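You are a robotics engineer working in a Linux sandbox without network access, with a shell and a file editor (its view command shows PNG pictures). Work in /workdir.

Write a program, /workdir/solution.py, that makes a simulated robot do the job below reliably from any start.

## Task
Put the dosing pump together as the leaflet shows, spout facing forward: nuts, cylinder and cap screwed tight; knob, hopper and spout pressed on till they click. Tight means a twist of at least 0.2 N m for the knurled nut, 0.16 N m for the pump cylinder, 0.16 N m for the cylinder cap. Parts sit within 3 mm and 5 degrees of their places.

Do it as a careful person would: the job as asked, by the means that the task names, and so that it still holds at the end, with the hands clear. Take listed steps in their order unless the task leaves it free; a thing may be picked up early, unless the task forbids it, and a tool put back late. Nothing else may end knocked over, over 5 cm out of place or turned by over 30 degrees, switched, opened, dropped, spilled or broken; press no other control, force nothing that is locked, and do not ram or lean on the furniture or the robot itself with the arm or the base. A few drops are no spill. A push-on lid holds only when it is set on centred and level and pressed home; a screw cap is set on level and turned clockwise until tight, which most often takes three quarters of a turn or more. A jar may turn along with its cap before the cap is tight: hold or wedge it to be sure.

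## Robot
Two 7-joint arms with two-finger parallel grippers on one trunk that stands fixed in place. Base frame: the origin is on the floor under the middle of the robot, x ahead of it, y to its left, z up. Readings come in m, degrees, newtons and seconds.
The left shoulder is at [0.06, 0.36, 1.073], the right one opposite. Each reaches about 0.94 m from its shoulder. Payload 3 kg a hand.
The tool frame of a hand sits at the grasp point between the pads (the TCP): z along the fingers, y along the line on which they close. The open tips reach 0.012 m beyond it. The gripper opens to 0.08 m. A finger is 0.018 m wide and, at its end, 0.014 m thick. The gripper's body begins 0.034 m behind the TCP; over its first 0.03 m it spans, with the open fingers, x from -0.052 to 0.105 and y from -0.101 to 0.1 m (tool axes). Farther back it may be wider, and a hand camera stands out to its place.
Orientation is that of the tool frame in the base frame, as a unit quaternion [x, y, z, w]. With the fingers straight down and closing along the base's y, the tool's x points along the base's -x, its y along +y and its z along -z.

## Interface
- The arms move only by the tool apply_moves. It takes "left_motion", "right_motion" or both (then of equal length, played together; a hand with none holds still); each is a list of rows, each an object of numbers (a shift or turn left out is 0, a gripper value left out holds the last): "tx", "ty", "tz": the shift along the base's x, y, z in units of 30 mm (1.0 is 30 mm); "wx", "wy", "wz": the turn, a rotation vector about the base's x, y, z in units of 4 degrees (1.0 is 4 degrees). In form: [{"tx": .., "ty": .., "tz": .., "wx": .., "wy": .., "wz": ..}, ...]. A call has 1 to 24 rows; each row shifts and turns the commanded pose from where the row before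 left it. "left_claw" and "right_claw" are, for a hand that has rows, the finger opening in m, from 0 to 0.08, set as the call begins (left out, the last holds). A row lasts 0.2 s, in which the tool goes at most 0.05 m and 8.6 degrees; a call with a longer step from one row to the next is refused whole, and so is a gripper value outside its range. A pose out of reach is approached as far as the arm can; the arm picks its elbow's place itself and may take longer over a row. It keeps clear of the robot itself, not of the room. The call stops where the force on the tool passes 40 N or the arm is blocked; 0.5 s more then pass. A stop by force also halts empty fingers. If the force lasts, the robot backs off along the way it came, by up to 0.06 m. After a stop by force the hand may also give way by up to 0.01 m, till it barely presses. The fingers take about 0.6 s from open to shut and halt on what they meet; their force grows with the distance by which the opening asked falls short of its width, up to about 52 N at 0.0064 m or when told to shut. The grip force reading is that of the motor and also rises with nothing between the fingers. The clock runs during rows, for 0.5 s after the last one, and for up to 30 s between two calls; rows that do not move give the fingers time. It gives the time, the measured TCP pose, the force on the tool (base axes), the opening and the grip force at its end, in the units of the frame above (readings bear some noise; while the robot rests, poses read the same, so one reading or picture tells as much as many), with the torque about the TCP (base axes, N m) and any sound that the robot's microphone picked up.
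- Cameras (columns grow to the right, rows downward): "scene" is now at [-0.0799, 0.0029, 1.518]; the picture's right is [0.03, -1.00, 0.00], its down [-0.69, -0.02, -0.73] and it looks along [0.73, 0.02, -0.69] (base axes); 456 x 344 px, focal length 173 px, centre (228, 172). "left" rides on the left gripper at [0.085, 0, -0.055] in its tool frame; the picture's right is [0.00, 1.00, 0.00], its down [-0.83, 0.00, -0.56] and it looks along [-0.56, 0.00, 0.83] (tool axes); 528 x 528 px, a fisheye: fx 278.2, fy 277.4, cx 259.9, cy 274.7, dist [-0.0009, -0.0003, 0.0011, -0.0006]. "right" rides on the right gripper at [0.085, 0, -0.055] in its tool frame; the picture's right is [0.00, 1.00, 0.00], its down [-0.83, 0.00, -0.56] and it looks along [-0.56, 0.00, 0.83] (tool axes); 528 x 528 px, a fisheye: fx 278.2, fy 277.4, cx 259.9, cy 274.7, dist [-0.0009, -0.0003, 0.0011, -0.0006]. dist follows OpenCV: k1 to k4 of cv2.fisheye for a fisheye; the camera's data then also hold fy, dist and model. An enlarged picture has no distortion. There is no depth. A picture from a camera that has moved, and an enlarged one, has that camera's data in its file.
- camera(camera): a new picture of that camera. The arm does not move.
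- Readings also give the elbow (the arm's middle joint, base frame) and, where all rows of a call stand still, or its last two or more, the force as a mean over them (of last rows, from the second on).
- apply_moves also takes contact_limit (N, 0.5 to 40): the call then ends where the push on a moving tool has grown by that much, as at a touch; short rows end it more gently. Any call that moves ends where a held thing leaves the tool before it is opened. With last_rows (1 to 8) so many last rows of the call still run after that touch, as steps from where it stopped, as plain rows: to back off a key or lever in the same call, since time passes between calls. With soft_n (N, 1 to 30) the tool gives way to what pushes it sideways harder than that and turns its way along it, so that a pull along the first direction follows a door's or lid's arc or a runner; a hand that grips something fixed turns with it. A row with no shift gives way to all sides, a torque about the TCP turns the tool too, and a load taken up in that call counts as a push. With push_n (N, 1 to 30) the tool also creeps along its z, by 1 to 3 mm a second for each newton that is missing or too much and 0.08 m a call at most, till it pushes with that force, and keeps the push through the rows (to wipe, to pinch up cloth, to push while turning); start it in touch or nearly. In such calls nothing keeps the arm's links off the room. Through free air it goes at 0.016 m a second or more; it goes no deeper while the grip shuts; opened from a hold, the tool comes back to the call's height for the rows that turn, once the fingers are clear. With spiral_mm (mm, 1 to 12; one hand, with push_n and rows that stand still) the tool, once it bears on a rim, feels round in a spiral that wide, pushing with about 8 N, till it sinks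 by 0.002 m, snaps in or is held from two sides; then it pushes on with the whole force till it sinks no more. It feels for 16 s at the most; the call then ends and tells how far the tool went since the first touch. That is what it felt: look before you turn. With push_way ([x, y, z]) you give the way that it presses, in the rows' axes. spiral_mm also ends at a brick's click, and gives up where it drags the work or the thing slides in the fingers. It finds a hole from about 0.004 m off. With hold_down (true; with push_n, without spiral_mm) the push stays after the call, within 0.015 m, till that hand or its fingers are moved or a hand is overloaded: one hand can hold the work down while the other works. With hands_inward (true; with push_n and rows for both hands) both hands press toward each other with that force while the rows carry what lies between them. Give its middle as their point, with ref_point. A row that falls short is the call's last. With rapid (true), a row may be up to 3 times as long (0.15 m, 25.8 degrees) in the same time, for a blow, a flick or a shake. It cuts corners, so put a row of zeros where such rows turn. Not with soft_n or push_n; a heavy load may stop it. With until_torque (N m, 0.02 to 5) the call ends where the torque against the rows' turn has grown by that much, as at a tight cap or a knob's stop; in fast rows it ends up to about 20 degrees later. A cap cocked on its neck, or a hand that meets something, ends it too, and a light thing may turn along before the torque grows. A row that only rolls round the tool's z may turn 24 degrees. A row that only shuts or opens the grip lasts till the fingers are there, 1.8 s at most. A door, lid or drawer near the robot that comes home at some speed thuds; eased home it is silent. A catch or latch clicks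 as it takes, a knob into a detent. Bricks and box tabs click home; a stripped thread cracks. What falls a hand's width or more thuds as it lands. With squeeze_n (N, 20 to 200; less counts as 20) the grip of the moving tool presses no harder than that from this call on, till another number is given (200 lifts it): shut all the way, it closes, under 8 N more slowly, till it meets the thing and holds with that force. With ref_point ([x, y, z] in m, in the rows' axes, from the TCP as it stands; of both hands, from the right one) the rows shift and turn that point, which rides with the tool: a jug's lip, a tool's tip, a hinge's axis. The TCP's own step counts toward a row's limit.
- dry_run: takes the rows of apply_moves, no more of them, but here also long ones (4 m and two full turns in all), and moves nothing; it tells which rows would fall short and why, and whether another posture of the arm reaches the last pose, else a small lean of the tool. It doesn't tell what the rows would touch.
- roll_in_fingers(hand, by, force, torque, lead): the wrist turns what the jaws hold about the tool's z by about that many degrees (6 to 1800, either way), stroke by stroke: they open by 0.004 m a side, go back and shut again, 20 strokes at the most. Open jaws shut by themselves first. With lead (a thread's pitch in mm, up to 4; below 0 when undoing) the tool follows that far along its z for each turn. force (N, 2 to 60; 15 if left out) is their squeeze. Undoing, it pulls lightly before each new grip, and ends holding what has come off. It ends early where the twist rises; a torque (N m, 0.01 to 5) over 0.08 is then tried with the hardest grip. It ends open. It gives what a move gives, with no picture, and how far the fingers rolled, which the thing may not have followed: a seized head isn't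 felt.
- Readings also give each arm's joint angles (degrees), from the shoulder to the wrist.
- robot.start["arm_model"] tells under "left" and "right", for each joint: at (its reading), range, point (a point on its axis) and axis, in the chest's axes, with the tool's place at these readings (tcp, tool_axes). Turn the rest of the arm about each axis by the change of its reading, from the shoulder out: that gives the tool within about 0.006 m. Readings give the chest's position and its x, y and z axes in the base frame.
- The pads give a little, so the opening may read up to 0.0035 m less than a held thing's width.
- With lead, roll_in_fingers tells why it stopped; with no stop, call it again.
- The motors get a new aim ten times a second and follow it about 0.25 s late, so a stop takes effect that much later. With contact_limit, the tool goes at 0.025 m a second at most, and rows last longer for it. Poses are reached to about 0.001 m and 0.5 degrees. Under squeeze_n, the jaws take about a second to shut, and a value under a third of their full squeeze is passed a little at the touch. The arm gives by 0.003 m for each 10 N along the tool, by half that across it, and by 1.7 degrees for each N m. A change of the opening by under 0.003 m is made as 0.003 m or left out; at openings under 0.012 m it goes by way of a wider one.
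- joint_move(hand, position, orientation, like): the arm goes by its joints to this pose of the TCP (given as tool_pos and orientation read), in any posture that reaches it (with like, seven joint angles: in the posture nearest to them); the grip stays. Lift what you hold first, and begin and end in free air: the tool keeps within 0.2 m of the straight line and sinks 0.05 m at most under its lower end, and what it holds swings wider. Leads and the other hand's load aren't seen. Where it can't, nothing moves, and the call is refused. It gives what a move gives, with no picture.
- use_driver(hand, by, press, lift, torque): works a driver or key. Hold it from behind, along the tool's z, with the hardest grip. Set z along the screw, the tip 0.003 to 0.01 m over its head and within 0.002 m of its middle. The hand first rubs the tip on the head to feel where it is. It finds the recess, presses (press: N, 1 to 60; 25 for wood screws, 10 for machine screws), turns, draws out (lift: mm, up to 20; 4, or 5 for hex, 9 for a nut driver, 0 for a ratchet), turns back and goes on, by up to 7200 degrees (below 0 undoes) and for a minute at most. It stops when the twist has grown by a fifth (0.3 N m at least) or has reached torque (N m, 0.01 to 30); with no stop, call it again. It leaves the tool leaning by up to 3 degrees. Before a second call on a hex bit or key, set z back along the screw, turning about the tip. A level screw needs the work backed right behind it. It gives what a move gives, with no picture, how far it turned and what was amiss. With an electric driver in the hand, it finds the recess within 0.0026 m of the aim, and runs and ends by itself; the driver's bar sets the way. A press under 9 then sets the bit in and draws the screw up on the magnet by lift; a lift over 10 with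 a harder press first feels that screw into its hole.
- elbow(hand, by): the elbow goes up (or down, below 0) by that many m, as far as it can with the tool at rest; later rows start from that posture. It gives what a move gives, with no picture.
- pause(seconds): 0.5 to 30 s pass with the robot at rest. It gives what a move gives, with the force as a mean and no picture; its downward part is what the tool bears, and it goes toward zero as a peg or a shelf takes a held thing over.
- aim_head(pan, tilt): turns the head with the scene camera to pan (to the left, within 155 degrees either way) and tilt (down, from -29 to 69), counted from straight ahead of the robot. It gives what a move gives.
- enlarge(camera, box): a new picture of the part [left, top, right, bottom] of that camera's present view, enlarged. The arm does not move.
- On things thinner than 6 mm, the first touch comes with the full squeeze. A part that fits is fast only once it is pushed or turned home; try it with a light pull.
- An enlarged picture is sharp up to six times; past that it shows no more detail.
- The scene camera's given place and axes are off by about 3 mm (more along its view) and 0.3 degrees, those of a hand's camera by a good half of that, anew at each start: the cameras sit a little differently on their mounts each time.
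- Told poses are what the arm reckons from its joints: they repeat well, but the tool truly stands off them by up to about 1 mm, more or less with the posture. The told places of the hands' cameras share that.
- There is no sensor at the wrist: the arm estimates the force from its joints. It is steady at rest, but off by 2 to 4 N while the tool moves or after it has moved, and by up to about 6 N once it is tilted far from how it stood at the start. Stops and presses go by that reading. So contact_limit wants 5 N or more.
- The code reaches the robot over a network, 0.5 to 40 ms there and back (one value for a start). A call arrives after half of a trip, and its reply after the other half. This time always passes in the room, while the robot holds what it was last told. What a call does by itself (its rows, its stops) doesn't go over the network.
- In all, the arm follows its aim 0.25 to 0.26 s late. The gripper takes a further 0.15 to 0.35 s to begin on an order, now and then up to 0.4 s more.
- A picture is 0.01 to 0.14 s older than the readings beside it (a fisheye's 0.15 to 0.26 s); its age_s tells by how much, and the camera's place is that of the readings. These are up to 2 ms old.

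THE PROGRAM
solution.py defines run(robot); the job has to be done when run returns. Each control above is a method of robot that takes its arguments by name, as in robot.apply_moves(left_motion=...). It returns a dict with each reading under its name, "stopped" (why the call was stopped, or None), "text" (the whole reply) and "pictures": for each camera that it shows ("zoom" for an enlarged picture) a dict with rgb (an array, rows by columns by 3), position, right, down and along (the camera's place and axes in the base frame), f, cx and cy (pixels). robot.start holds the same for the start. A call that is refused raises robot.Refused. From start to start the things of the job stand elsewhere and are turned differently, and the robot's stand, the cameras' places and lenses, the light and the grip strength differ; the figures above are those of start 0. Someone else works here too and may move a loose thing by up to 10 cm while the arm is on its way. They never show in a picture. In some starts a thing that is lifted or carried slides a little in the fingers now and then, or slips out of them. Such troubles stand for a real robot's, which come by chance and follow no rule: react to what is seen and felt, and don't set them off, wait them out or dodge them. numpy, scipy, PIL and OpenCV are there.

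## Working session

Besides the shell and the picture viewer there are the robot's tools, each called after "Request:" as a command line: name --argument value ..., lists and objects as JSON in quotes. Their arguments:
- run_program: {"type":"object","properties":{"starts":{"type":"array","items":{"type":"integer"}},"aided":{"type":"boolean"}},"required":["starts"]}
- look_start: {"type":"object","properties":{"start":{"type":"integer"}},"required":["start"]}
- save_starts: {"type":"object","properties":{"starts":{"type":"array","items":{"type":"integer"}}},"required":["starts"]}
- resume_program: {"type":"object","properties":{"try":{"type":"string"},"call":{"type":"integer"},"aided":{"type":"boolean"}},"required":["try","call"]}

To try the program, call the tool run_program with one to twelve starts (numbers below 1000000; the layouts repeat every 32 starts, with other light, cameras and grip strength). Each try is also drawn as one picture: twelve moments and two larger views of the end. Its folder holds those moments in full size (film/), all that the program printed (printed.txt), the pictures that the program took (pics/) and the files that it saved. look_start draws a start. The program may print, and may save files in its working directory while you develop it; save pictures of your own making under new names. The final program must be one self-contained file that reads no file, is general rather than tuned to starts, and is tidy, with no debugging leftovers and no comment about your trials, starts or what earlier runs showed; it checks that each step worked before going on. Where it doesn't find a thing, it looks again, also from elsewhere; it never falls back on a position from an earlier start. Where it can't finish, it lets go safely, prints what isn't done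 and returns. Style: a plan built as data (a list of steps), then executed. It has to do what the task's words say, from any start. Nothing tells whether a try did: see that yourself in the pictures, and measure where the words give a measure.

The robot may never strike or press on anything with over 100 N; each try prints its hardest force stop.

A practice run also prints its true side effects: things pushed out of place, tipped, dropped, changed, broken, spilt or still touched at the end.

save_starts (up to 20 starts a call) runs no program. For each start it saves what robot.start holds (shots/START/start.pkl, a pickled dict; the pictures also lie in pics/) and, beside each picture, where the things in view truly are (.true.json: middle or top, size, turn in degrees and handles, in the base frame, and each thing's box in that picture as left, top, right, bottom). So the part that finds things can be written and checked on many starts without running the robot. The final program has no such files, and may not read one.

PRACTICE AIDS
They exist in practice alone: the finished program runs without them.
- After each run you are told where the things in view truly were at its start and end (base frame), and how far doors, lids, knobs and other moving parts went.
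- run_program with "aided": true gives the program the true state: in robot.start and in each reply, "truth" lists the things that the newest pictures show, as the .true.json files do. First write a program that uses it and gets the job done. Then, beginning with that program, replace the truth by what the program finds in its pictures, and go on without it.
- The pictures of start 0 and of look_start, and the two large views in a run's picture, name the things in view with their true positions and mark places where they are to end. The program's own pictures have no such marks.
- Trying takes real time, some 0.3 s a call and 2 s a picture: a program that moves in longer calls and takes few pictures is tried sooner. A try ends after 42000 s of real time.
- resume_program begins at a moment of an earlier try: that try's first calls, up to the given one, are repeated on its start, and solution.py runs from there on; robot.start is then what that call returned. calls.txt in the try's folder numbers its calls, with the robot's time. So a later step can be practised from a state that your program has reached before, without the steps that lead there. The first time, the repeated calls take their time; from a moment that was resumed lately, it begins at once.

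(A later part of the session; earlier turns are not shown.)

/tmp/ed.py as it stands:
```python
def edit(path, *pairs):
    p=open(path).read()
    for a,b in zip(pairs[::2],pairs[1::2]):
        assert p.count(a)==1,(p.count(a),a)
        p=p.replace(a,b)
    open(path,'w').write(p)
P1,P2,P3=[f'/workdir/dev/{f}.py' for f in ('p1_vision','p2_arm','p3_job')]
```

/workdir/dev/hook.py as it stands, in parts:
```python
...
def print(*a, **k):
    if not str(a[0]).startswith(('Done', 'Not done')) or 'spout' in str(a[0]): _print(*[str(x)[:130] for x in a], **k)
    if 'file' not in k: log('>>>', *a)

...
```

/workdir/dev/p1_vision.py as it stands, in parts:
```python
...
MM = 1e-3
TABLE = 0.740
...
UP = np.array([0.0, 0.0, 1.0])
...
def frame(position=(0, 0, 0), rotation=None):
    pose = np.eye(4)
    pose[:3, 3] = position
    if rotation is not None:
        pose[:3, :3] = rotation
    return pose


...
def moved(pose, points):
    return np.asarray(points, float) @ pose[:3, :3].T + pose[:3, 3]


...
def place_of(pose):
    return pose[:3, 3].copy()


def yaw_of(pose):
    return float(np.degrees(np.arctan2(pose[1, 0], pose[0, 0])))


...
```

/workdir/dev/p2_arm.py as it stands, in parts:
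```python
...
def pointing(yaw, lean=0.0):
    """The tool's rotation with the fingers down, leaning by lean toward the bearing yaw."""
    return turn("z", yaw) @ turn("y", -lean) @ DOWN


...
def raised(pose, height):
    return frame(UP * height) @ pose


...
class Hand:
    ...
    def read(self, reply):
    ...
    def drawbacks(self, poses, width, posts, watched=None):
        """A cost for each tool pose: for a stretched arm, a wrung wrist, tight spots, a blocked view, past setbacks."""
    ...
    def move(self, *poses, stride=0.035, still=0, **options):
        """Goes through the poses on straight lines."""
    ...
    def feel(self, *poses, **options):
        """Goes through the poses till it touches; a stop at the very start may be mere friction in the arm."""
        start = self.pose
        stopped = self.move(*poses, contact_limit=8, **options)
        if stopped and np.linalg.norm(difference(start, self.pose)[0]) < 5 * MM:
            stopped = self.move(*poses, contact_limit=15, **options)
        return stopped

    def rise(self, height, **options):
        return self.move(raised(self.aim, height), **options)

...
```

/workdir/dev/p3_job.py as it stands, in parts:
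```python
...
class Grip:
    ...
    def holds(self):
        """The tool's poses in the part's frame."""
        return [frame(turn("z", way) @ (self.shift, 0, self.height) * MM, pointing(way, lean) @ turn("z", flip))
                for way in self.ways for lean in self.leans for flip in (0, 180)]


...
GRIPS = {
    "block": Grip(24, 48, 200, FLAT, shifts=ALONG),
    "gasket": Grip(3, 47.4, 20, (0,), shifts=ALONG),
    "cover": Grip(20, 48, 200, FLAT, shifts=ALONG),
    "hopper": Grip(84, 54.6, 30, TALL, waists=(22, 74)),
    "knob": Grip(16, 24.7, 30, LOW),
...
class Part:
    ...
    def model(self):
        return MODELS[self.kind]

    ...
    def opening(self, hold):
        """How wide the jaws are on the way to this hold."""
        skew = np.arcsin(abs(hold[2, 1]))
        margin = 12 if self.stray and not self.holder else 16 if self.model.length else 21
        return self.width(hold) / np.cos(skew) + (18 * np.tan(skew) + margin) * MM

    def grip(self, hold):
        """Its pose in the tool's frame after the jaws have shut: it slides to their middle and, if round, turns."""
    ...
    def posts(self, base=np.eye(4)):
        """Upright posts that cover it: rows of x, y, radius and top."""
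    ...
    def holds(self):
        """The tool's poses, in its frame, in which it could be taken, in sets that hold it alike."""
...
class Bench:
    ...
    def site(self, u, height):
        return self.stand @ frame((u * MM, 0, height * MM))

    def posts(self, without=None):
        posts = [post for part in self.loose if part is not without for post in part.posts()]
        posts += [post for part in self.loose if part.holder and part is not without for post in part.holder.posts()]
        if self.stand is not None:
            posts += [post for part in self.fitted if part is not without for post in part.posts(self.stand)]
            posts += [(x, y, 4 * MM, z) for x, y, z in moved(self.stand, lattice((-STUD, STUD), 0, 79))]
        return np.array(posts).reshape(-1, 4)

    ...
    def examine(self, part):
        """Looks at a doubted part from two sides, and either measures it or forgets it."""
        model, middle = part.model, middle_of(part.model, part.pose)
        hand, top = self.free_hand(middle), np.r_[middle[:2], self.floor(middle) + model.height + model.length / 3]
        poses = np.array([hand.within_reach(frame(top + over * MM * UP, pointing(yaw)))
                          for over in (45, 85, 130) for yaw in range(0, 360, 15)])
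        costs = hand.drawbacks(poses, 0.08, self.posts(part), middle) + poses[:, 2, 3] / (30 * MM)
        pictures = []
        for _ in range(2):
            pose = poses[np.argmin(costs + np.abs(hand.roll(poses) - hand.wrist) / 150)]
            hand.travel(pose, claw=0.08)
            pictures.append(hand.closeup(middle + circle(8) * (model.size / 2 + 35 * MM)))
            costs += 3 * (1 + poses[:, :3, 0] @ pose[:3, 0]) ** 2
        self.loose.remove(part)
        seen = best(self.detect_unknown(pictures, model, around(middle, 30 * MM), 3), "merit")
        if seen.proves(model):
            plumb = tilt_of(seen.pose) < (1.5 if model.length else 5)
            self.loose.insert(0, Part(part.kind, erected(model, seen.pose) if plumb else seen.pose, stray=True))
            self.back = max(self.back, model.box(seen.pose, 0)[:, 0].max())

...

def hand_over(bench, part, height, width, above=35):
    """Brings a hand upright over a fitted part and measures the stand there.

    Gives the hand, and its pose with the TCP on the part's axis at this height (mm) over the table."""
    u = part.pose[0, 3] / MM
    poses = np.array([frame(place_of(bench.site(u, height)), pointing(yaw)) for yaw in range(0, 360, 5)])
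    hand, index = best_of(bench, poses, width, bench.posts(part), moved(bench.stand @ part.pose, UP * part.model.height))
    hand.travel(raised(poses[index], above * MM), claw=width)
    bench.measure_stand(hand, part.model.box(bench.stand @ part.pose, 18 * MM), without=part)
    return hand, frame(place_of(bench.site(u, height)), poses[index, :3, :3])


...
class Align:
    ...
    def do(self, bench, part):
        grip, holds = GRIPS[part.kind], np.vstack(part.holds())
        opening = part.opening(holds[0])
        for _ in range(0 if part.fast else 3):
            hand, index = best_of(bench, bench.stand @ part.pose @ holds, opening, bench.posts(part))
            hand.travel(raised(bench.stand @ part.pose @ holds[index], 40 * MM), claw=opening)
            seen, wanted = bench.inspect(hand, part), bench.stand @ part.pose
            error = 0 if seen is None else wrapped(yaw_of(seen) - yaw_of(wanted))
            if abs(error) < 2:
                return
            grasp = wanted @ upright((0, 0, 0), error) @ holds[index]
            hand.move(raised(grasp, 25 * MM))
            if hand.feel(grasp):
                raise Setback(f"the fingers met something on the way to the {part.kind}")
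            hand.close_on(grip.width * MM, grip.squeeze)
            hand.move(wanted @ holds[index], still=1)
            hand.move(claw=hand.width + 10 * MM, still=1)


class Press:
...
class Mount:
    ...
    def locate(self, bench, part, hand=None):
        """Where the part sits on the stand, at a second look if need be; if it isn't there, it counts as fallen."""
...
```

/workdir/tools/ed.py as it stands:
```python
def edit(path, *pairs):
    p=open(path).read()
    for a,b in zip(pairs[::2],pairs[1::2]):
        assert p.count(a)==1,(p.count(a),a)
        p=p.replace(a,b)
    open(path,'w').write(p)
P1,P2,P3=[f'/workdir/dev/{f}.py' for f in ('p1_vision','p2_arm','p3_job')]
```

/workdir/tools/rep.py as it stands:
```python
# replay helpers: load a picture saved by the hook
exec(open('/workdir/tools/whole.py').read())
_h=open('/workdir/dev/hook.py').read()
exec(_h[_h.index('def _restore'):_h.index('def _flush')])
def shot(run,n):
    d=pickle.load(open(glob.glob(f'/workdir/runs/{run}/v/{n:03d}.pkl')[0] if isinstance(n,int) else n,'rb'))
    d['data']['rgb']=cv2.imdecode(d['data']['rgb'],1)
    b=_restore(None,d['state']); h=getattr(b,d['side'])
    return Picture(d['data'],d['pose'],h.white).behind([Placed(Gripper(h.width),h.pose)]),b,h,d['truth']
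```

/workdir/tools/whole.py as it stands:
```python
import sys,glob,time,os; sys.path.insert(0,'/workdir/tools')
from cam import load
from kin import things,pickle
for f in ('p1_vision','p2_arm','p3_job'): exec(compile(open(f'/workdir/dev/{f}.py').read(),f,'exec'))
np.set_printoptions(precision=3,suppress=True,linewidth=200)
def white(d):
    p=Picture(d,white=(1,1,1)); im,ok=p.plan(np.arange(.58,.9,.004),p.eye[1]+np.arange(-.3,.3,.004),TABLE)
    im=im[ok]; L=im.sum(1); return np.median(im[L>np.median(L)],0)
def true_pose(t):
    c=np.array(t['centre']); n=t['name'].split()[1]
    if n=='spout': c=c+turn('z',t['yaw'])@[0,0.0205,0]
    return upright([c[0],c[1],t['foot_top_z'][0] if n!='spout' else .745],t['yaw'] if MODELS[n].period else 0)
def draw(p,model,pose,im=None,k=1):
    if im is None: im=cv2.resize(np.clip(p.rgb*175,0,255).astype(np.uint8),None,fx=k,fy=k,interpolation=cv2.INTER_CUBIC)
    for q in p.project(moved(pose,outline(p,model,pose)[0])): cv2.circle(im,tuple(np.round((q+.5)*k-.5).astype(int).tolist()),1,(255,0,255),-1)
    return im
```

Request:
run_program --starts '[52,53,54,55,56,57,58,59]' --aided true

```text
start 52: the program ran to its end; ended at 750 s after 394 calls; force stops 1, the hardest at 40 N; side effects: none; picture: runs/047_start52/film.png
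truly, at the start (base frame, m): pump stand middle [0.771, 0.122, 0.78], turned 27.0 degrees; valve block middle [0.764, 0.469, 0.76], turned -4.0 degrees; pump gasket middle [0.759, 0.388, 0.758], turned -4.0 degrees; valve cover middle [0.754, 0.308, 0.755], turned -4.0 degrees; valve seat middle [0.736, -0.16, 0.757], turned -98.0 degrees; valve ball middle [0.67, -0.15, 0.753], turned -98.0 degrees; valve seat middle [0.725, -0.235, 0.757], turned -98.0 degrees; valve ball middle [0.659, -0.225, 0.753], turned -98.0 degrees; pump piston middle [0.855, -0.254, 0.795], turned -98.0 degrees; knurled nut middle [0.648, -0.3, 0.754], turned -98.0 degrees; knurled nut middle [0.714, -0.31, 0.754], turned -98.0 degrees; pump cylinder middle [0.866, -0.179, 0.783], turned -98.0 degrees; cylinder cap middle [0.801, -0.169, 0.753], turned -98.0 degrees; piston knob middle [0.79, -0.244, 0.756], turned -98.0 degrees; pump hopper middle [0.844, -0.329, 0.791], turned -98.0 degrees; pump spout middle [0.772, -0.334, 0.767], turned -8.0 degrees
truly, at the end (base frame, m): pump stand middle [0.662, 0.028, 0.78], turned -23.0 degrees; valve block middle [0.662, 0.028, 0.769], turned -23.0 degrees; pump gasket middle [0.662, 0.028, 0.785], turned -23.0 degrees; valve cover middle [0.662, 0.028, 0.797], turned -23.0 degrees; valve seat middle [0.712, 0.006, 0.778], turned -94.0 degrees; valve ball middle [0.611, 0.05, 0.78], turned -76.0 degrees; valve seat middle [0.611, 0.05, 0.778], turned -76.0 degrees; valve ball middle [0.713, 0.006, 0.78], turned -75.0 degrees; pump piston middle [0.662, 0.028, 0.862], turned -75.0 degrees; knurled nut middle [0.748, -0.008, 0.816], turned -100.0 degrees; knurled nut middle [0.577, 0.063, 0.816], turned -84.0 degrees; pump cylinder middle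 [0.662, 0.028, 0.835], turned -77.0 degrees; cylinder cap middle [0.662, 0.028, 0.872], turned -76.0 degrees; piston knob middle [0.662, 0.028, 0.915], turned -77.0 degrees; pump hopper middle [0.611, 0.05, 0.843], turned -61.0 degrees; pump spout middle [0.704, -0.012, 0.819], turned -24.0 degrees
Done: setting the spout in on the OUT side, turning it to face forward, pressing it on

start 53: the program ran to its end; ended at 797 s after 418 calls; force stops 0; side effects: none; picture: runs/047_start53/film.png
truly, at the start (base frame, m): pump stand middle [0.736, 0.161, 0.78], turned 142.0 degrees; valve block middle [0.736, 0.553, 0.76], turned 10.0 degrees; pump gasket middle [0.749, 0.473, 0.758], turned 10.0 degrees; valve cover middle [0.763, 0.394, 0.755], turned 10.0 degrees; valve seat middle [0.739, -0.082, 0.757], turned -109.0 degrees; valve ball middle [0.676, -0.061, 0.753], turned -109.0 degrees; valve seat middle [0.714, -0.154, 0.757], turned -109.0 degrees; valve ball middle [0.652, -0.133, 0.753], turned -109.0 degrees; pump piston middle [0.839, -0.197, 0.795], turned -109.0 degrees; knurled nut middle [0.628, -0.205, 0.754], turned -109.0 degrees; knurled nut middle [0.69, -0.226, 0.754], turned -109.0 degrees; pump cylinder middle [0.864, -0.125, 0.783], turned -109.0 degrees; cylinder cap middle [0.801, -0.103, 0.753], turned -109.0 degrees; piston knob middle [0.777, -0.175, 0.756], turned -109.0 degrees; pump hopper middle [0.815, -0.269, 0.791], turned -109.0 degrees; pump spout middle [0.743, -0.26, 0.767], turned -19.0 degrees
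truly, at the end (base frame, m): pump stand middle [0.648, 0.133, 0.78], turned 133.0 degrees; valve block middle [0.648, 0.134, 0.769], turned -47.0 degrees; pump gasket middle [0.648, 0.134, 0.785], turned -47.0 degrees; valve cover middle [0.648, 0.134, 0.797], turned 133.0 degrees; valve seat middle [0.611, 0.174, 0.778], turned -80.0 degrees; valve ball middle [0.686, 0.095, 0.78], turned -96.0 degrees; valve seat middle [0.685, 0.094, 0.778], turned -100.0 degrees; valve ball middle [0.61, 0.174, 0.78], turned -83.0 degrees; pump piston middle [0.647, 0.134, 0.862], turned -81.0 degrees; knurled nut middle [0.711, 0.065, 0.816], turned -118.0 degrees; knurled nut middle [0.585, 0.202, 0.816], turned -105.0 degrees; pump cylinder middle [0.648, 0.134, 0.835], turned -81.0 degrees; cylinder cap middle [0.648, 0.134, 0.872], turned -80.0 degrees; piston knob middle [0.647, 0.134, 0.915], turned -81.0 degrees; pump hopper middle [0.685, 0.094, 0.843], turned -78.0 degrees; pump spout middle [0.625, 0.188, 0.819], turned 134.0 degrees
Done: setting the spout in on the OUT side, turning it to face forward, pressing it on

start 54: the program ran to its end; ended at 810 s after 400 calls; force stops 0; side effects: none; picture: runs/047_start54/film.png
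truly, at the start (base frame, m): pump stand middle [0.768, -0.028, 0.78], turned 158.0 degrees; valve block middle [0.736, 0.389, 0.76], turned 9.0 degrees; pump gasket middle [0.748, 0.308, 0.758], turned 9.0 degrees; valve cover middle [0.76, 0.228, 0.755], turned 9.0 degrees; valve seat middle [0.697, -0.208, 0.757], turned -88.0 degrees; valve ball middle [0.631, -0.211, 0.753], turned -88.0 degrees; valve seat middle [0.7, -0.284, 0.757], turned -88.0 degrees; valve ball middle [0.634, -0.287, 0.753], turned -88.0 degrees; pump piston middle [0.832, -0.279, 0.795], turned -88.0 degrees; knurled nut middle [0.637, -0.363, 0.754], turned -88.0 degrees; knurled nut middle [0.703, -0.36, 0.754], turned -88.0 degrees; pump cylinder middle [0.829, -0.203, 0.783], turned -88.0 degrees; cylinder cap middle [0.763, -0.206, 0.753], turned -88.0 degrees; piston knob middle [0.766, -0.282, 0.756], turned -88.0 degrees; pump hopper middle [0.835, -0.355, 0.791], turned -88.0 degrees; pump spout middle [0.764, -0.373, 0.767], turned 2.0 degrees
truly, at the end (base frame, m): pump stand middle [0.675, -0.013, 0.78], turned 167.0 degrees; valve block middle [0.674, -0.013, 0.769], turned -14.0 degrees; pump gasket middle [0.674, -0.012, 0.785], turned -14.0 degrees; valve cover middle [0.674, -0.012, 0.797], turned 166.0 degrees; valve seat middle [0.621, 0.0, 0.778], turned -71.0 degrees; valve ball middle [0.728, -0.025, 0.78], turned -70.0 degrees; valve seat middle [0.728, -0.025, 0.778], turned -71.0 degrees; valve ball middle [0.621, 0.001, 0.78], turned -55.0 degrees; pump piston middle [0.674, -0.012, 0.862], turned -73.0 degrees; knurled nut middle [0.584, 0.009, 0.816], turned -80.0 degrees; knurled nut middle [0.765, -0.034, 0.816], turned -74.0 degrees; pump cylinder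 middle [0.674, -0.012, 0.835], turned -72.0 degrees; cylinder cap middle [0.674, -0.012, 0.872], turned -76.0 degrees; piston knob middle [0.674, -0.012, 0.915], turned -72.0 degrees; pump hopper middle [0.728, -0.025, 0.843], turned -57.0 degrees; pump spout middle [0.625, 0.021, 0.819], turned 166.0 degrees
Done: setting the spout in on the OUT side, turning it to face forward, pressing it on

start 55: the program ran to its end; ended at 800 s after 409 calls; force stops 0; side effects: none; picture: runs/047_start55/film.png
truly, at the start (base frame, m): pump stand middle [0.768, 0.151, 0.78], turned -100.0 degrees; valve block middle [0.825, 0.522, 0.76], turned -5.0 degrees; pump gasket middle [0.817, 0.442, 0.758], turned -5.0 degrees; valve cover middle [0.809, 0.361, 0.755], turned -5.0 degrees; valve seat middle [0.744, -0.095, 0.757], turned -90.0 degrees; valve ball middle [0.678, -0.095, 0.753], turned -90.0 degrees; valve seat middle [0.744, -0.171, 0.757], turned -90.0 degrees; valve ball middle [0.678, -0.171, 0.753], turned -90.0 degrees; pump piston middle [0.876, -0.172, 0.795], turned -90.0 degrees; knurled nut middle [0.678, -0.247, 0.754], turned -90.0 degrees; knurled nut middle [0.744, -0.247, 0.754], turned -90.0 degrees; pump cylinder middle [0.876, -0.096, 0.783], turned -90.0 degrees; cylinder cap middle [0.81, -0.095, 0.753], turned -90.0 degrees; piston knob middle [0.81, -0.171, 0.756], turned -90.0 degrees; pump hopper middle [0.876, -0.248, 0.791], turned -90.0 degrees; pump spout middle [0.805, -0.262, 0.767], turned 0.0 degrees
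truly, at the end (base frame, m): pump stand middle [0.68, 0.097, 0.78], turned -56.0 degrees; valve block middle [0.68, 0.098, 0.769], turned -56.0 degrees; pump gasket middle [0.68, 0.098, 0.785], turned -56.0 degrees; valve cover middle [0.68, 0.098, 0.797], turned -56.0 degrees; valve seat middle [0.711, 0.052, 0.778], turned -80.0 degrees; valve ball middle [0.71, 0.052, 0.78], turned -86.0 degrees; valve seat middle [0.649, 0.144, 0.778], turned -69.0 degrees; valve ball middle [0.649, 0.143, 0.78], turned -71.0 degrees; pump piston middle [0.68, 0.098, 0.862], turned -74.0 degrees; knurled nut middle [0.628, 0.174, 0.816], turned -75.0 degrees; knurled nut middle [0.732, 0.02, 0.816], turned -94.0 degrees; pump cylinder middle [0.68, 0.098, 0.835], turned -71.0 degrees; cylinder cap middle [0.68, 0.098, 0.872], turned -75.0 degrees; piston knob middle [0.68, 0.098, 0.915], turned -72.0 degrees; pump hopper middle [0.649, 0.143, 0.843], turned -56.0 degrees; pump spout middle [0.694, 0.041, 0.819], turned -58.0 degrees
Setback in setting the block in: stopped in row 3 (left hand): the held thing left the tool; the commanded pose is now the measure
Done: setting the spout in on the OUT side, turning it to face forward, pressing it on

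start 56: the program ran to its end; ended at 820 s after 404 calls; force stops 0; side effects: none; picture: runs/047_start56/film.png
truly, at the start (base frame, m): pump stand middle [0.722, 0.102, 0.78], turned -42.0 degrees; valve block middle [0.698, 0.514, 0.76], turned 27.0 degrees; pump gasket middle [0.735, 0.442, 0.758], turned 27.0 degrees; valve cover middle [0.772, 0.37, 0.755], turned 27.0 degrees; valve seat middle [0.722, -0.148, 0.757], turned -103.0 degrees; valve ball middle [0.657, -0.132, 0.753], turned -103.0 degrees; valve seat middle [0.704, -0.222, 0.757], turned -103.0 degrees; valve ball middle [0.64, -0.206, 0.753], turned -103.0 degrees; pump piston middle [0.832, -0.252, 0.795], turned -103.0 degrees; knurled nut middle [0.622, -0.28, 0.754], turned -103.0 degrees; knurled nut middle [0.686, -0.295, 0.754], turned -103.0 degrees; pump cylinder middle [0.85, -0.178, 0.783], turned -103.0 degrees; cylinder cap middle [0.786, -0.163, 0.753], turned -103.0 degrees; piston knob middle [0.768, -0.237, 0.756], turned -103.0 degrees; pump hopper middle [0.814, -0.326, 0.791], turned -103.0 degrees; pump spout middle [0.742, -0.324, 0.767], turned -13.0 degrees
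truly, at the end (base frame, m): pump stand middle [0.653, 0.11, 0.78], turned -45.0 degrees; valve block middle [0.653, 0.109, 0.769], turned -45.0 degrees; pump gasket middle [0.653, 0.11, 0.785], turned -45.0 degrees; valve cover middle [0.652, 0.11, 0.797], turned -45.0 degrees; valve seat middle [0.691, 0.07, 0.778], turned -90.0 degrees; valve ball middle [0.614, 0.148, 0.78], turned -88.0 degrees; valve seat middle [0.614, 0.148, 0.778], turned -74.0 degrees; valve ball middle [0.692, 0.07, 0.78], turned -94.0 degrees; pump piston middle [0.652, 0.11, 0.862], turned -75.0 degrees; knurled nut middle [0.587, 0.176, 0.816], turned -98.0 degrees; knurled nut middle [0.719, 0.044, 0.816], turned -97.0 degrees; pump cylinder middle [0.652, 0.11, 0.835], turned -74.0 degrees; cylinder cap middle [0.652, 0.11, 0.872], turned -65.0 degrees; piston knob middle [0.652, 0.11, 0.915], turned -73.0 degrees; pump hopper middle [0.614, 0.149, 0.843], turned -59.0 degrees; pump spout middle [0.676, 0.057, 0.819], turned -46.0 degrees
Done: setting the spout in on the OUT side, turning it to face forward, pressing it on

start 57: the program ran to its end; ended at 838 s after 440 calls; force stops 0; side effects: none; picture: runs/047_start57/film.png
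truly, at the start (base frame, m): pump stand middle [0.76, 0.123, 0.78], turned -148.0 degrees; valve block middle [0.805, 0.507, 0.76], turned 0.0 degrees; pump gasket middle [0.805, 0.426, 0.758], turned 0.0 degrees; valve cover middle [0.805, 0.345, 0.755], turned 0.0 degrees; valve seat middle [0.755, -0.096, 0.757], turned -94.0 degrees; valve ball middle [0.689, -0.092, 0.753], turned -94.0 degrees; valve seat middle [0.749, -0.172, 0.757], turned -94.0 degrees; valve ball middle [0.683, -0.167, 0.753], turned -94.0 degrees; pump piston middle [0.881, -0.182, 0.795], turned -94.0 degrees; knurled nut middle [0.678, -0.243, 0.754], turned -94.0 degrees; knurled nut middle [0.744, -0.248, 0.754], turned -94.0 degrees; pump cylinder middle [0.886, -0.106, 0.783], turned -94.0 degrees; cylinder cap middle [0.821, -0.101, 0.753], turned -94.0 degrees; piston knob middle [0.815, -0.177, 0.756], turned -94.0 degrees; pump hopper middle [0.875, -0.258, 0.791], turned -94.0 degrees; pump spout middle [0.803, -0.267, 0.767], turned -4.0 degrees
truly, at the end (base frame, m): pump stand middle [0.687, 0.092, 0.78], turned 128.0 degrees; valve block middle [0.688, 0.092, 0.769], turned -52.0 degrees; pump gasket middle [0.688, 0.092, 0.785], turned -52.0 degrees; valve cover middle [0.688, 0.092, 0.797], turned 128.0 degrees; valve seat middle [0.654, 0.136, 0.778], turned -70.0 degrees; valve ball middle [0.723, 0.049, 0.78], turned -88.0 degrees; valve seat middle [0.722, 0.049, 0.778], turned -85.0 degrees; valve ball middle [0.654, 0.135, 0.78], turned -70.0 degrees; pump piston middle [0.688, 0.092, 0.862], turned -73.0 degrees; knurled nut middle [0.745, 0.02, 0.816], turned -98.0 degrees; knurled nut middle [0.629, 0.165, 0.816], turned -75.0 degrees; pump cylinder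 middle [0.688, 0.092, 0.835], turned -70.0 degrees; cylinder cap middle [0.688, 0.092, 0.872], turned -78.0 degrees; piston knob middle [0.688, 0.092, 0.915], turned -71.0 degrees; pump hopper middle [0.722, 0.049, 0.843], turned -71.0 degrees; pump spout middle [0.67, 0.148, 0.819], turned 130.0 degrees
Setback in setting the nut in on the IN side, screwing it tight: the nut is not where it was
Done: setting the spout in on the OUT side, turning it to face forward, pressing it on

start 58: the program ran to its end; ended at 894 s after 417 calls; force stops 0; side effects: none; picture: runs/047_start58/film.png
truly, at the start (base frame, m): pump stand middle [0.764, 0.063, 0.78], turned 119.0 degrees; valve block middle [0.754, 0.454, 0.76], turned 2.0 degrees; pump gasket middle [0.757, 0.373, 0.758], turned 2.0 degrees; valve cover middle [0.76, 0.292, 0.755], turned 2.0 degrees; valve seat middle [0.782, -0.166, 0.757], turned -102.0 degrees; valve ball middle [0.717, -0.153, 0.753], turned -102.0 degrees; valve seat middle [0.766, -0.24, 0.757], turned -102.0 degrees; valve ball middle [0.701, -0.227, 0.753], turned -102.0 degrees; pump piston middle [0.895, -0.267, 0.795], turned -102.0 degrees; knurled nut middle [0.686, -0.301, 0.754], turned -102.0 degrees; knurled nut middle [0.75, -0.315, 0.754], turned -102.0 degrees; pump cylinder middle [0.911, -0.193, 0.783], turned -102.0 degrees; cylinder cap middle [0.846, -0.18, 0.753], turned -102.0 degrees; piston knob middle [0.831, -0.254, 0.756], turned -102.0 degrees; pump hopper middle [0.88, -0.342, 0.791], turned -102.0 degrees; pump spout middle [0.807, -0.342, 0.767], turned -12.0 degrees
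truly, at the end (base frame, m): pump stand middle [0.692, 0.057, 0.78], turned 118.0 degrees; valve block middle [0.693, 0.057, 0.769], turned -62.0 degrees; pump gasket middle [0.692, 0.057, 0.785], turned -62.0 degrees; valve cover middle [0.692, 0.057, 0.797], turned 118.0 degrees; valve seat middle [0.666, 0.105, 0.778], turned -88.0 degrees; valve ball middle [0.667, 0.105, 0.78], turned -88.0 degrees; valve seat middle [0.718, 0.008, 0.778], turned -88.0 degrees; valve ball middle [0.718, 0.009, 0.78], turned -91.0 degrees; pump piston middle [0.692, 0.057, 0.862], turned -80.0 degrees; knurled nut middle [0.736, -0.025, 0.816], turned -90.0 degrees; knurled nut middle [0.649, 0.139, 0.816], turned -84.0 degrees; pump cylinder middle [0.692, 0.057, 0.835], turned -74.0 degrees; cylinder cap middle [0.692, 0.057, 0.872], turned -84.0 degrees; piston knob middle [0.692, 0.057, 0.915], turned -74.0 degrees; pump hopper middle [0.718, 0.008, 0.843], turned -43.0 degrees; pump spout middle [0.684, 0.115, 0.819], turned 119.0 degrees
Done: setting the spout in on the OUT side, turning it to face forward, pressing it on

start 59: the program ran to its end; ended at 818 s after 448 calls; force stops 3, the hardest at 44 N; side effects: none; picture: runs/047_start59/film.png
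truly, at the start (base frame, m): pump stand middle [0.728, 0.08, 0.78], turned -145.0 degrees; valve block middle [0.71, 0.447, 0.76], turned 12.0 degrees; pump gasket middle [0.728, 0.368, 0.758], turned 12.0 degrees; valve cover middle [0.745, 0.289, 0.755], turned 12.0 degrees; valve seat middle [0.739, -0.196, 0.757], turned -106.0 degrees; valve ball middle [0.676, -0.178, 0.753], turned -106.0 degrees; valve seat middle [0.718, -0.269, 0.757], turned -106.0 degrees; valve ball middle [0.655, -0.251, 0.753], turned -106.0 degrees; pump piston middle [0.845, -0.306, 0.795], turned -106.0 degrees; knurled nut middle [0.634, -0.324, 0.754], turned -106.0 degrees; knurled nut middle [0.698, -0.342, 0.754], turned -106.0 degrees; pump cylinder middle [0.866, -0.233, 0.783], turned -106.0 degrees; cylinder cap middle [0.803, -0.215, 0.753], turned -106.0 degrees; piston knob middle [0.782, -0.288, 0.756], turned -106.0 degrees; pump hopper middle [0.824, -0.379, 0.791], turned -106.0 degrees; pump spout middle [0.752, -0.374, 0.767], turned -16.0 degrees
truly, at the end (base frame, m): pump stand middle [0.647, 0.003, 0.78], turned -127.0 degrees; valve block middle [0.647, 0.003, 0.769], turned -128.0 degrees; pump gasket middle [0.646, 0.003, 0.785], turned 52.0 degrees; valve cover middle [0.646, 0.002, 0.797], turned -128.0 degrees; valve seat middle [0.613, -0.041, 0.778], turned -84.0 degrees; valve ball middle [0.681, 0.046, 0.78], turned -84.0 degrees; valve seat middle [0.68, 0.046, 0.778], turned -85.0 degrees; valve ball middle [0.613, -0.041, 0.78], turned -82.0 degrees; pump piston middle [0.646, 0.002, 0.862], turned -87.0 degrees; knurled nut middle [0.703, 0.077, 0.816], turned -90.0 degrees; knurled nut middle [0.59, -0.071, 0.816], turned -106.0 degrees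; pump cylinder middle [0.646, 0.002, 0.835], turned -84.0 degrees; cylinder cap middle [0.646, 0.002, 0.872], turned -85.0 degrees; piston knob middle [0.646, 0.002, 0.915], turned -84.0 degrees; pump hopper middle [0.68, 0.046, 0.843], turned -68.0 degrees; pump spout middle [0.596, -0.029, 0.819], turned -126.0 degrees
Setback in setting the spout in on the OUT side, turning it to face forward, pressing it on: the fingers met something on the way 
Setback in setting the spout in on the OUT side, turning it to face forward, pressing it on: stopped in row 17 (right hand): the f
Setback in setting the spout in on the OUT side, turning it to face forward, pressing it on: stopped in row 5 (right hand): the fo
Done: setting the spout in on the OUT side, turning it to face forward, pressing it on
```

```bash
cd /workdir; awk '/=== step 16/,0' runs/047_start59/log.txt | sed 's/ez[0-9.]* //; s/(right hand)//; s/apply //' | cut -c1-165 | head -64
```

```text
[ 387  706.5] === step 16: setting the spout in on the OUT side, turning it to face forward, pressing it on   cpu 82 wall 1616
[ 387  706.5] plan mount spout tilt 0 cost 7.8
[ 388  712.9]   R r19 dt6.4 {'claw': 0.0395} [754.2, -348.7, 838.4] y119 l20 q7 -121 F [-2.4, 0.6, 1.8] T0.10 w38.4
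[ 389  712.9] picture 106 right closeup f422
[ 390  714.3]     fit spout sup 0.67 col 0.99 m 85 at [757.4, -353.5, 745.0] yaw -14.3 tilt 0.0 shift [-0.2, 0.6, -0.0] | err [0.4, 0.6] z 1.0 yaw 1.7 tilt 1
[ 390  714.3]   R r1 dt1.4  [754.3, -348.6, 823.3] y121 l20 q7 -123 F [-1.1, 0.2, 1.4] T0.00 w38.4
[ 391  716.0]   R r2 dt1.7 {'contact_limit': 8} [754.0, -348.6, 792.9] y121 l20 q7 -123 F [-2.4, 0.1, 2.2] T0.09 w38.4
[ 392  717.6]   R r2 dt1.6 {'squeeze_n': 40, 'claw': 0.0} [753.9, -349.7, 793.2] y121 l20 q7 -123 F [-2.4, 0.4, 2.0] T0.09 w18.7
[ 393  718.9]   R r3 dt1.3  [754.0, -349.5, 813.6] y121 l20 q7 -123 F [-2.7, -2.2, 0.8] T0.02 w18.7
[ 394  724.1]   R r23 dt5.2  [617.1, -40.8, 879.7] y7 l21 q7 41 F [-2.8, 0.0, 2.9] T-0.05 w18.7
[ 395  724.1] picture 107 right closeup f425
[ 395  724.1]     fit spout sup 0.70 col 1.00 m 73 at [614.0, -42.6, 831.5] yaw -127.1 tilt 3.0 shift [1.7, -1.0, 0.0] | err [-1.3, 0.3] z 1.5 yaw 1.9 tilt 3
[ 396  724.1] picture 108 right closeup f706
[ 397  726.9]     fit stand sup 0.61 col 0.76 m 200 at [646.3, 3.1, 739.4] yaw -127.3 tilt 0.0 shift [0.5, 0.7, -0.6] | err [-0.7, 0.1] z -0.6 yaw -0.3 tilt 0
[ 397  726.9]   R r3 dt2.8  [618.2, -40.9, 859.3] y7 l18 q7 38 F [0.0, 1.8, 1.7] T0.08 w18.7
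[ 398  728.2]   R r2 dt1.3 {'contact_limit': 9} [618.5, -40.6, 852.5] y7 l18 q7 38 F [-0.3, 1.2, 1.6] T0.01 w18.7 stopped in row 2 : the force on the tool changed by
[ 399  728.9]   R r1 dt0.7 {'contact_limit': 25} [618.5, -40.6, 852.9] y7 l18 q7 38 F [-0.4, 1.1, 1.6] T0.02 w18.7
[ 400  733.9]   R r22 dt5.0 {'contact_limit': 25} [618.6, -40.2, 849.9] y7 l18 q7 38 F [-1.6, 1.1, 0.8] T0.00 w18.7
[ 401  734.8]   R r2 dt0.9 {'contact_limit': 9} [618.4, -40.7, 845.9] y7 l18 q7 39 F [-2.8, 1.3, 2.1] T-0.03 w18.7
[ 402  735.9]   R r1 dt1.1 {'claw': 0.0287} [618.4, -40.6, 844.8] y7 l18 q7 39 F [-2.1, 1.5, 1.9] T0.02 w28.6
[ 403  737.3]   R r4 dt1.4  [618.9, -40.6, 880.5] y7 l18 q7 37 F [-1.0, 0.8, 1.6] T0.03 w28.6
[ 404  739.7]   R r9 dt2.4 {'claw': 0.0395} [617.8, -39.7, 885.7] y8 l20 q7 40 F [-3.3, 1.7, 2.3] T0.04 w39.6
[ 405  739.7] picture 109 right closeup f439
[ 405  739.7]     fit stand sup 0.62 col 0.76 m 448 at [646.6, 2.6, 738.9] yaw -127.4 tilt 0.0 shift [0.3, -0.5, -1.1] | err [-0.4, -0.4] z -1.1 yaw -0.4 tilt 0
[ 406  739.7] picture 110 right closeup f440
[ 407  743.7]     fit spout sup 0.70 col 0.89 m 65 at [611.7, -41.1, 797.1] yaw -129.2 tilt 0.5 shift [-1.4, -0.0, -3.9] | err [-1.0, -0.2] z -0.9 yaw 1.8 tilt 0
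[ 407  743.7]   R r1 dt4.0  [616.2, -38.9, 876.7] y4 l20 q7 45 F [-13.3, 0.2, 12.4] T0.42 w39.6
[ 408  744.8]   R r1 dt1.1 {'contact_limit': 8} [616.0, -40.2, 873.2] y4 l20 q7 45 F [-5.6, 0.0, 1.1] T0.05 w39.6 stopped in row 1 : the force on the tool changed by
[ 409  746.4]   R r1 dt1.6 {'contact_limit': 15} [618.9, -39.7, 846.7] y3 l20 q7 48 F [-2.5, 0.0, 4.1] T0.10 w39.6
[ 410  747.7]   R r2 dt1.3 {'squeeze_n': 40, 'claw': 0.0} [618.8, -39.7, 846.5] y3 l20 q7 48 F [-2.5, 0.0, 4.0] T0.08 w18.2
[ 411  748.7]   R r2 dt1.0  [618.8, -39.3, 846.6] y7 l20 q7 43 F [-1.9, 0.4, 3.9] T0.02 w18.2
[ 412  749.8]   R r1 dt1.1 {'claw': 0.0282} [618.7, -39.3, 846.5] y8 l20 q7 43 F [-2.2, 0.3, 3.9] T0.01 w28.3
[ 413  752.4]   R r10 dt2.6 {'claw': 0.0395} [618.4, -39.2, 887.8] y8 l20 q7 41 F [-3.0, -1.1, 7.2] T0.06 w39.1
[ 414  752.4] picture 111 right closeup f441
[ 414  752.4]     fit stand sup 0.62 col 0.76 m 453 at [646.6, 2.9, 738.8] yaw -127.4 tilt 0.0 shift [0.0, 0.2, -1.2] | err [-0.4, -0.1] z -1.2 yaw -0.4 tilt 0
[ 415  752.4] picture 112 right closeup f439
[ 416  756.5]     fit spout sup 0.71 col 0.89 m 70 at [611.5, -40.9, 797.1] yaw -124.6 tilt 0.6 shift [0.0, 0.0, -0.0] | err [-1.1, -0.3] z -0.9 yaw 1.4 tilt 0
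[ 416  756.5]   R r1 dt4.1  [619.6, -39.4, 886.6] y10 l21 q7 37 F [-10.9, -7.3, 35.2] T0.16 w38.6
[ 417  757.5]   R r1 dt1.0 {'contact_limit': 8} [620.2, -40.2, 886.0] y10 l22 q7 36 F [-4.8, -2.3, 7.8] T0.09 w38.9 stops so far: 1, the hardest at 44 N stopped in r
[ 418  758.7]   R r2 dt1.2 {'contact_limit': 15} [619.9, -39.8, 886.0] y11 l22 q7 36 F [-4.7, -0.7, 6.8] T0.12 w39.1 stops so far: 1, the hardest at 44 N stopped in 
[ 418  758.7] >>> Setback in setting the spout in on the OUT side, turning it to face forward, pressing it on: the fingers met something on the way to the spout
[ 419  760.2]   R r1 dt1.5 {'claw': 0.0511} [619.7, -39.8, 885.9] y11 l22 q7 36 F [-1.0, 1.4, 3.4] T0.02 w51.1 stops so far: 1, the hardest at 44 N
[ 420  762.4]   R r3 dt2.2 {'contact_limit': 20} [620.1, -39.1, 915.7] y11 l22 q7 35 F [-2.3, 0.9, 2.6] T0.00 w51.1 stops so far: 1, the hardest at 44 N
[ 421  766.5]   R r19 dt4.1 {'claw': 0.08} [614.4, -39.6, 877.7] y85 l-0 q7 -46 F [-3.1, -0.2, 2.0] T0.10 w79.9 stops so far: 2, the hardest at 44 N stopped in row 1
[ 421  766.5] >>> Setback in setting the spout in on the OUT side, turning it to face forward, pressing it on: stopped in row 17 : the force on the tool passed its l
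[ 422  767.3]   R r1 dt0.8 {'claw': 0.08} [615.1, -39.6, 878.1] y85 l-0 q7 -46 F [-3.8, -0.5, 1.7] T0.12 w79.9 stops so far: 2, the hardest at 44 N
[ 423  769.4]   R r3 dt2.1 {'contact_limit': 20} [615.4, -39.7, 908.1] y85 l-0 q7 -47 F [-2.2, 0.3, -0.4] T-0.01 w79.9 stops so far: 2, the hardest at 44 N
[ 424  773.0]   R r14 dt3.6 {'claw': 0.08} [612.9, -41.0, 837.1] y20 l0 q7 14 F [-1.3, -0.6, 2.4] T0.09 w79.9 stops so far: 2, the hardest at 44 N
[ 425  773.0] picture 113 right closeup f377
[ 425  773.0]     fit stand sup 0.59 col 0.69 m 323 at [646.2, 3.2, 738.8] yaw -127.5 tilt 0.0 shift [-0.4, 0.4, -1.2] | err [-0.8, 0.2] z -1.2 yaw -0.5 tilt 0
[ 426  773.0] picture 114 right closeup f376
[ 426  773.0]     fit stand sup 0.60 col 0.69 m 330 at [646.2, 3.2, 738.6] yaw -127.5 tilt 0.0 shift [-0.1, -0.0, -1.4] | err [-0.8, 0.2] z -1.4 yaw -0.5 tilt 0
[ 427  773.0] picture 115 right closeup f376
[ 428  783.9]     fit spout sup 0.71 col 0.85 m 89 at [612.1, -40.4, 796.5] yaw -124.1 tilt 0.2 shift [-0.0, -0.0, 0.0] | err [-0.9, -0.0] z -1.5 yaw 1.9 tilt 0
[ 428  783.9]   R r24 dt10.9 {'claw': 0.0395} [618.0, -39.9, 954.8] y180 l-19 q7 -123 F [-2.3, 1.0, 2.8] T-0.01 w40.1 stops so far: 2, the hardest at 44 N
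[ 429  785.4]   R r5 dt1.5 {'claw': 0.0395} [617.5, -38.7, 887.7] y-172 l-20 q7 -124 F [-1.9, -0.8, 2.7] T0.12 w40.1 stops so far: 3, the hardest at 44 N stopped in 
[ 429  785.4] >>> Setback in setting the spout in on the OUT side, turning it to face forward, pressing it on: stopped in row 5 : the force on the tool passed its li
[ 430  786.5]   R r1 dt1.1 {'claw': 0.0521} [617.6, -38.8, 887.5] y-172 l-20 q7 -124 F [-2.0, -0.8, 2.5] T0.12 w52.1 stops so far: 3, the hardest at 44 N
[ 431  788.6]   R r3 dt2.1 {'contact_limit': 20} [617.9, -39.3, 917.6] y-172 l-20 q7 -128 F [-2.3, 0.1, 1.5] T-0.02 w52.1 stops so far: 3, the hardest at 44 N
[ 432  793.4]   R r20 dt4.8 {'claw': 0.08} [613.2, -40.6, 837.2] y90 l0 q7 -51 F [-1.1, -1.4, 1.5] T0.00 w79.9 stops so far: 3, the hardest at 44 N
[ 433  793.4] picture 116 right closeup f432
[ 433  793.4]     fit stand sup 0.70 col 0.97 m 350 at [645.5, 3.8, 738.9] yaw -127.2 tilt 0.0 shift [-0.7, 0.6, -1.1] | err [-1.5, 0.8] z -1.1 yaw -0.2 tilt 0
[ 434  793.4] picture 117 right closeup f433
[ 434  793.4]     fit stand sup 0.72 col 0.98 m 386 at [645.5, 3.9, 738.3] yaw -127.6 tilt 0.0 shift [-0.0, 0.0, -1.7] | err [-1.5, 0.9] z -1.7 yaw -0.6 tilt 0
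```

```bash
cd /workdir && grep " roll_" runs/047_start*/log.txt | sed 's/runs.047_start\([0-9]*\).*dt\([0-9.]*\).*torque.: \([0-9.]*\).* w[0-9.]* fingers rolled: \([-0-9.]*\) strokes: \([0-9]*\)\(.*\)/\1 \3 \4 \6/' | awk '{k=$1; s[k]=s[k]" "substr($2,1,4)":"$3 (NF>3?"":"!")} END{for(k in s) print k, s[k]}' | sort; python3 tools/tight.py 047; grep -h heard runs/047_start*/log.txt | sed 's/.*heard: //' | cut -c1-12 | sort | uniq -c
```

```text
52  0.5:21.0 0.5:192.0 0.46:2.0 0.46:2.0
53  0.5:11.0 0.5:63.0 0.46:21.0 0.46:17.0
54  0.5:500.0! 0.5:173.0 0.5:11.0 0.46:2.0 0.46:1.0
55  0.5:146.0 0.5:21.0 0.46:2.0 0.46:2.0
56  0.5:500.0! 0.5:46.0 0.5:62.0 0.46:11.0 0.46:2.0
57  0.5:153.0 0.5:22.0 0.46:11.0 0.46:17.0
58  0.5:500.0! 0.5:500.0! 0.35:1.0 0.5:185.0 0.46:2.0 0.46:11.0
59  0.5:17.0 0.5:1.0 0.46:11.0 0.46:1.0
start52 | 9: 22 | 10: 24 | 11: 0 | 13: 0
start53 | 9: 20 | 10: 24 | 11: -2 | 13: -1
start54 | 9: 19 | 10: 23 | 11: -3 | 13: 4
start55 | 9: 21 | 10: 24 | 11: 0 | 13: 3
start56 | 9: 25 | 10: 25 | 11: -3 | 13: 1
start57 | 9: 26 | 10: 21 | 11: -4 | 13: 3
start58 | 9: 25 | 10: 25 | 11: 0 | 13: -2
start59 | 9: 21 | 10: 24 | 11: -1 | 13: 1
     21 snap
      3 snap stops s
```

```bash
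cd /workdir && python3 - <<'EOF'
exec(open('/workdir/tools/ed.py').read())
edit(P3,
'''        opening = part.opening(holds[0])
        for _ in range(0 if part.fast else 3):
''','''        opening = (grip.width + 9) * MM
        for _ in range(0 if part.fast else 3):
''',
'''            hand.move(raised(grasp, 25 * MM))
            if hand.feel(grasp):
''','''            if hand.feel(raised(grasp, 35 * MM), grasp):
''',
'''            hand.move(wanted @ holds[index], still=1)
            hand.move(claw=hand.width + 10 * MM, still=1)
''','''            hand.move(wanted @ holds[index], still=1)
            hand.move(claw=opening, still=1)
            hand.rise(40 * MM)
''',
'''        for _ in range(2):
            hand = hand or hand_over(bench, part, self.entry + 30, 0.08, 70 if part.model.length else 0)[0]
''','''        height = max(self.entry + 30, (bench.posts()[:, 3].max() - TABLE) / MM - 10)
        for _ in range(2):
            hand = hand or hand_over(bench, part, height, 0.08, 70 if part.model.length else 0)[0]
''',
'''(bench.posts()[:, 3].max() - TABLE) / MM - 10)''', '''*((other.pose[2, 3] + other.model.height) / MM - 10 for other in bench.fitted))''')
p=open(P3).read().replace('hand_over(','hover_over('); open(P3,'w').write(p)
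EOF
grep -n "hover_over\|height = max(self.entry" dev/p3_job.py | cut -c1-170; grep -n "hand_over" dev/hook.py tools/*.py | head -3
for r in runs/047_start*; do echo -n "${r: -7} wiggles: "; awk '/=== step/{s=$5=="step"?$6:$4=="step"?$5:$4} / r2[0-9] dt.*contact_limit.: 25/{c[s]++} END{for(k in c) printf "%s%d ",k,c[k]}' $r/log.txt; echo -n " | plan costs>9: "; grep "plan mount" $r/log.txt | awk '$NF>9{printf "%s:%s ",$(NF-4),$NF}'; echo; done
```

```text
848:def hover_over(bench, part, height, width, above=35):
863:    hand, pose = hover_over(bench, part, top + 12, max(0, GRIPS[part.kind].width - 16) * MM)
928:        hand, pose = hover_over(bench, part, self.height, opening)
1066:        height = max(self.entry + 30, *((other.pose[2, 3] + other.model.height) / MM - 10 for other in bench.fitted))
1068:            hand = hand or hover_over(bench, part, height, 0.08, 70 if part.model.length else 0)[0]
start52 wiggles:  | plan costs>9: 
start53 wiggles: 15:3 4:1 8:2  | plan costs>9: spout:13.3 
start54 wiggles: 16:1  | plan costs>9: 
start55 wiggles:  | plan costs>9: block:11.4 block:17.5 spout:11.3 
start56 wiggles: 6:1 8:1  | plan costs>9: 
start57 wiggles: 4:1 8:1  | plan costs>9: spout:13.1 
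start58 wiggles: 2:1 15:1 8:2  | plan costs>9: spout:13.1 
start59 wiggles: 2:1 16:1 4:1 8:2  | plan costs>9: 
```

```bash
cd /workdir && python3 - <<'EOF'
exec(open('/workdir/tools/ed.py').read())
edit(P3,'''            hand.move(claw=opening, still=1)
            hand.rise(40 * MM)
''','''            hand.move(claw=opening, still=1)
''')
EOF
cat > /tmp/q.py <<'EOF'
__name__='x'
exec(open('/workdir/tools/rep.py').read())
for run in sorted(glob.glob('/workdir/runs/04[57]_start*')):
    n=len(glob.glob(run+'/v/*.pkl')); p,b,h,tr=shot(os.path.basename(run),n); b.snags=[]
    part=b.fitted[-1]; grip=GRIPS['spout']; holds=np.vstack(part.holds()); posts=b.posts(part); out=[]
    for w in (39.5,27.5):
        c=np.array([x.drawbacks(b.stand@part.pose@holds,w*MM,posts) for x in b.hands]); out.append(c.min(1).round(0).clip(0,99).tolist())
    for q,height,w in ((part,113,2.5),(b.fitted[-2],161,38),(part,176,80),(b.fitted[-2],176,80)):
        poses=np.array([frame(place_of(b.site(q.pose[0,3]/MM,height)),pointing(y)) for y in range(0,360,5)])
        out.append(min(x.drawbacks(poses,w*MM,b.posts(q),moved(b.stand@q.pose,UP*q.model.height)).min() for x in b.hands).round(1))
    print(run[-7:],round(yaw_of(b.stand)),*out)
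EOF
python3 /tmp/q.py
```

```text
start44 129 [11.0, 12.0] [5.0, 12.0] 1.8 0.0 0.0 0.0
start45 -52 [11.0, 11.0] [5.0, 5.0] 1.8 0.0 0.0 0.0
start46 161 [11.0, 11.0] [5.0, 5.0] 1.9 0.0 0.0 0.0
start47 166 [11.0, 11.0] [5.0, 5.0] 1.8 0.0 0.0 0.0
start48 -51 [11.0, 11.0] [5.0, 5.0] 1.9 0.0 0.0 0.0
start49 -28 [12.0, 11.0] [12.0, 5.0] 2.1 0.0 0.0 0.0
start50 -31 [11.0, 11.0] [5.0, 5.0] 1.8 0.0 0.0 0.0
start51 -180 [11.0, 11.0] [5.0, 5.0] 1.9 0.0 0.0 0.0
start52 -23 [12.0, 11.0] [12.0, 5.0] 2.1 0.0 0.0 0.0
start53 133 [11.0, 12.0] [5.0, 12.0] 2.0 0.0 0.0 0.0
start54 167 [11.0, 11.0] [5.0, 5.0] 1.8 0.0 0.0 0.0
start55 -56 [11.0, 11.0] [5.0, 5.0] 1.8 0.0 0.0 0.0
start56 -45 [11.0, 11.0] [5.0, 5.0] 1.9 0.0 0.0 0.0
start57 129 [11.0, 12.0] [5.0, 12.0] 1.8 0.0 0.0 0.0
start58 118 [11.0, 12.0] [5.0, 12.0] 2.0 0.0 0.0 0.0
start59 -127 [11.0, 11.0] [5.0, 5.0] 2.3 0.0 0.0 0.0
```

```bash
cd /workdir && cat > tools/lint.py <<'EOF'
# unused names, long lines in the clean build
import ast,re,collections,sys
files=['dev/p1_vision.py','dev/p2_arm.py','dev/p3_job.py']
src=''.join(open('/workdir/'+f).read() for f in files); tree=ast.parse(src)
uses=collections.Counter([n.id for n in ast.walk(tree) if isinstance(n,ast.Name) and isinstance(n.ctx,ast.Load)]+[n.attr for n in ast.walk(tree) if isinstance(n,ast.Attribute) and isinstance(n.ctx,ast.Load)])
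for n in ast.walk(tree):
    if isinstance(n,(ast.FunctionDef,ast.ClassDef)) and not uses[n.name] and not n.name.startswith('__') and n.name!='run': print('unused',n.name)
    if isinstance(n,ast.Attribute) and isinstance(n.ctx,ast.Store) and not uses[n.attr]: print('unused attr',n.attr)
    if isinstance(n,(ast.Import,ast.ImportFrom)):
        for a in n.names:
            if not uses[(a.asname or a.name)]: print('unused import',a.name)
    if isinstance(n,ast.FunctionDef):
        loads={m.id for m in ast.walk(n) if isinstance(m,ast.Name) and isinstance(m.ctx,ast.Load)}
        for v in {m.id for m in ast.walk(n) if isinstance(m,ast.Name) and isinstance(m.ctx,ast.Store)}|{a.arg for a in n.args.args}:
            if v not in loads and v not in('_','self'): print('unused local',n.name,v)
for n in tree.body:
    if isinstance(n,ast.Assign):
        for m in ast.walk(n.targets[0]):
            if isinstance(m,ast.Name) and not uses[m.id]: print('unused global',m.id)
W=int(sys.argv[1]) if len(sys.argv)>1 else 120
for f in files:
    L=open('/workdir/'+f).read().split('\n'); long=[(i+1,len(l)) for i,l in enumerate(L) if len(l)>W]; print(f,len(L),'long:',len(long),long if len(long)<12 else '')
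EOF
python3 tools/lint.py 120; python3 tools/lint.py 125 | tail -3; sed -n 1,10p dev/p1_vision.py
```

```text
unused local edges eye
unused local edges eye
dev/p1_vision.py 809 long: 17 
dev/p2_arm.py 333 long: 3 [(184, 124), (240, 121), (288, 130)]
dev/p3_job.py 1156 long: 16 
dev/p1_vision.py 809 long: 7 [(378, 130), (560, 135), (595, 128), (648, 129), (660, 127), (748, 139), (750, 141)]
dev/p2_arm.py 333 long: 1 [(288, 130)]
dev/p3_job.py 1156 long: 5 [(250, 131), (337, 131), (406, 128), (606, 129), (1089, 128)]
"""Assembles the dosing pump: the plan is the list PLAN at the end, run() works through it."""
from copy import copy
from dataclasses import dataclass, replace
from functools import cache, partial
from operator import attrgetter

import cv2
import numpy as np
from scipy.spatial.transform import Rotation
```

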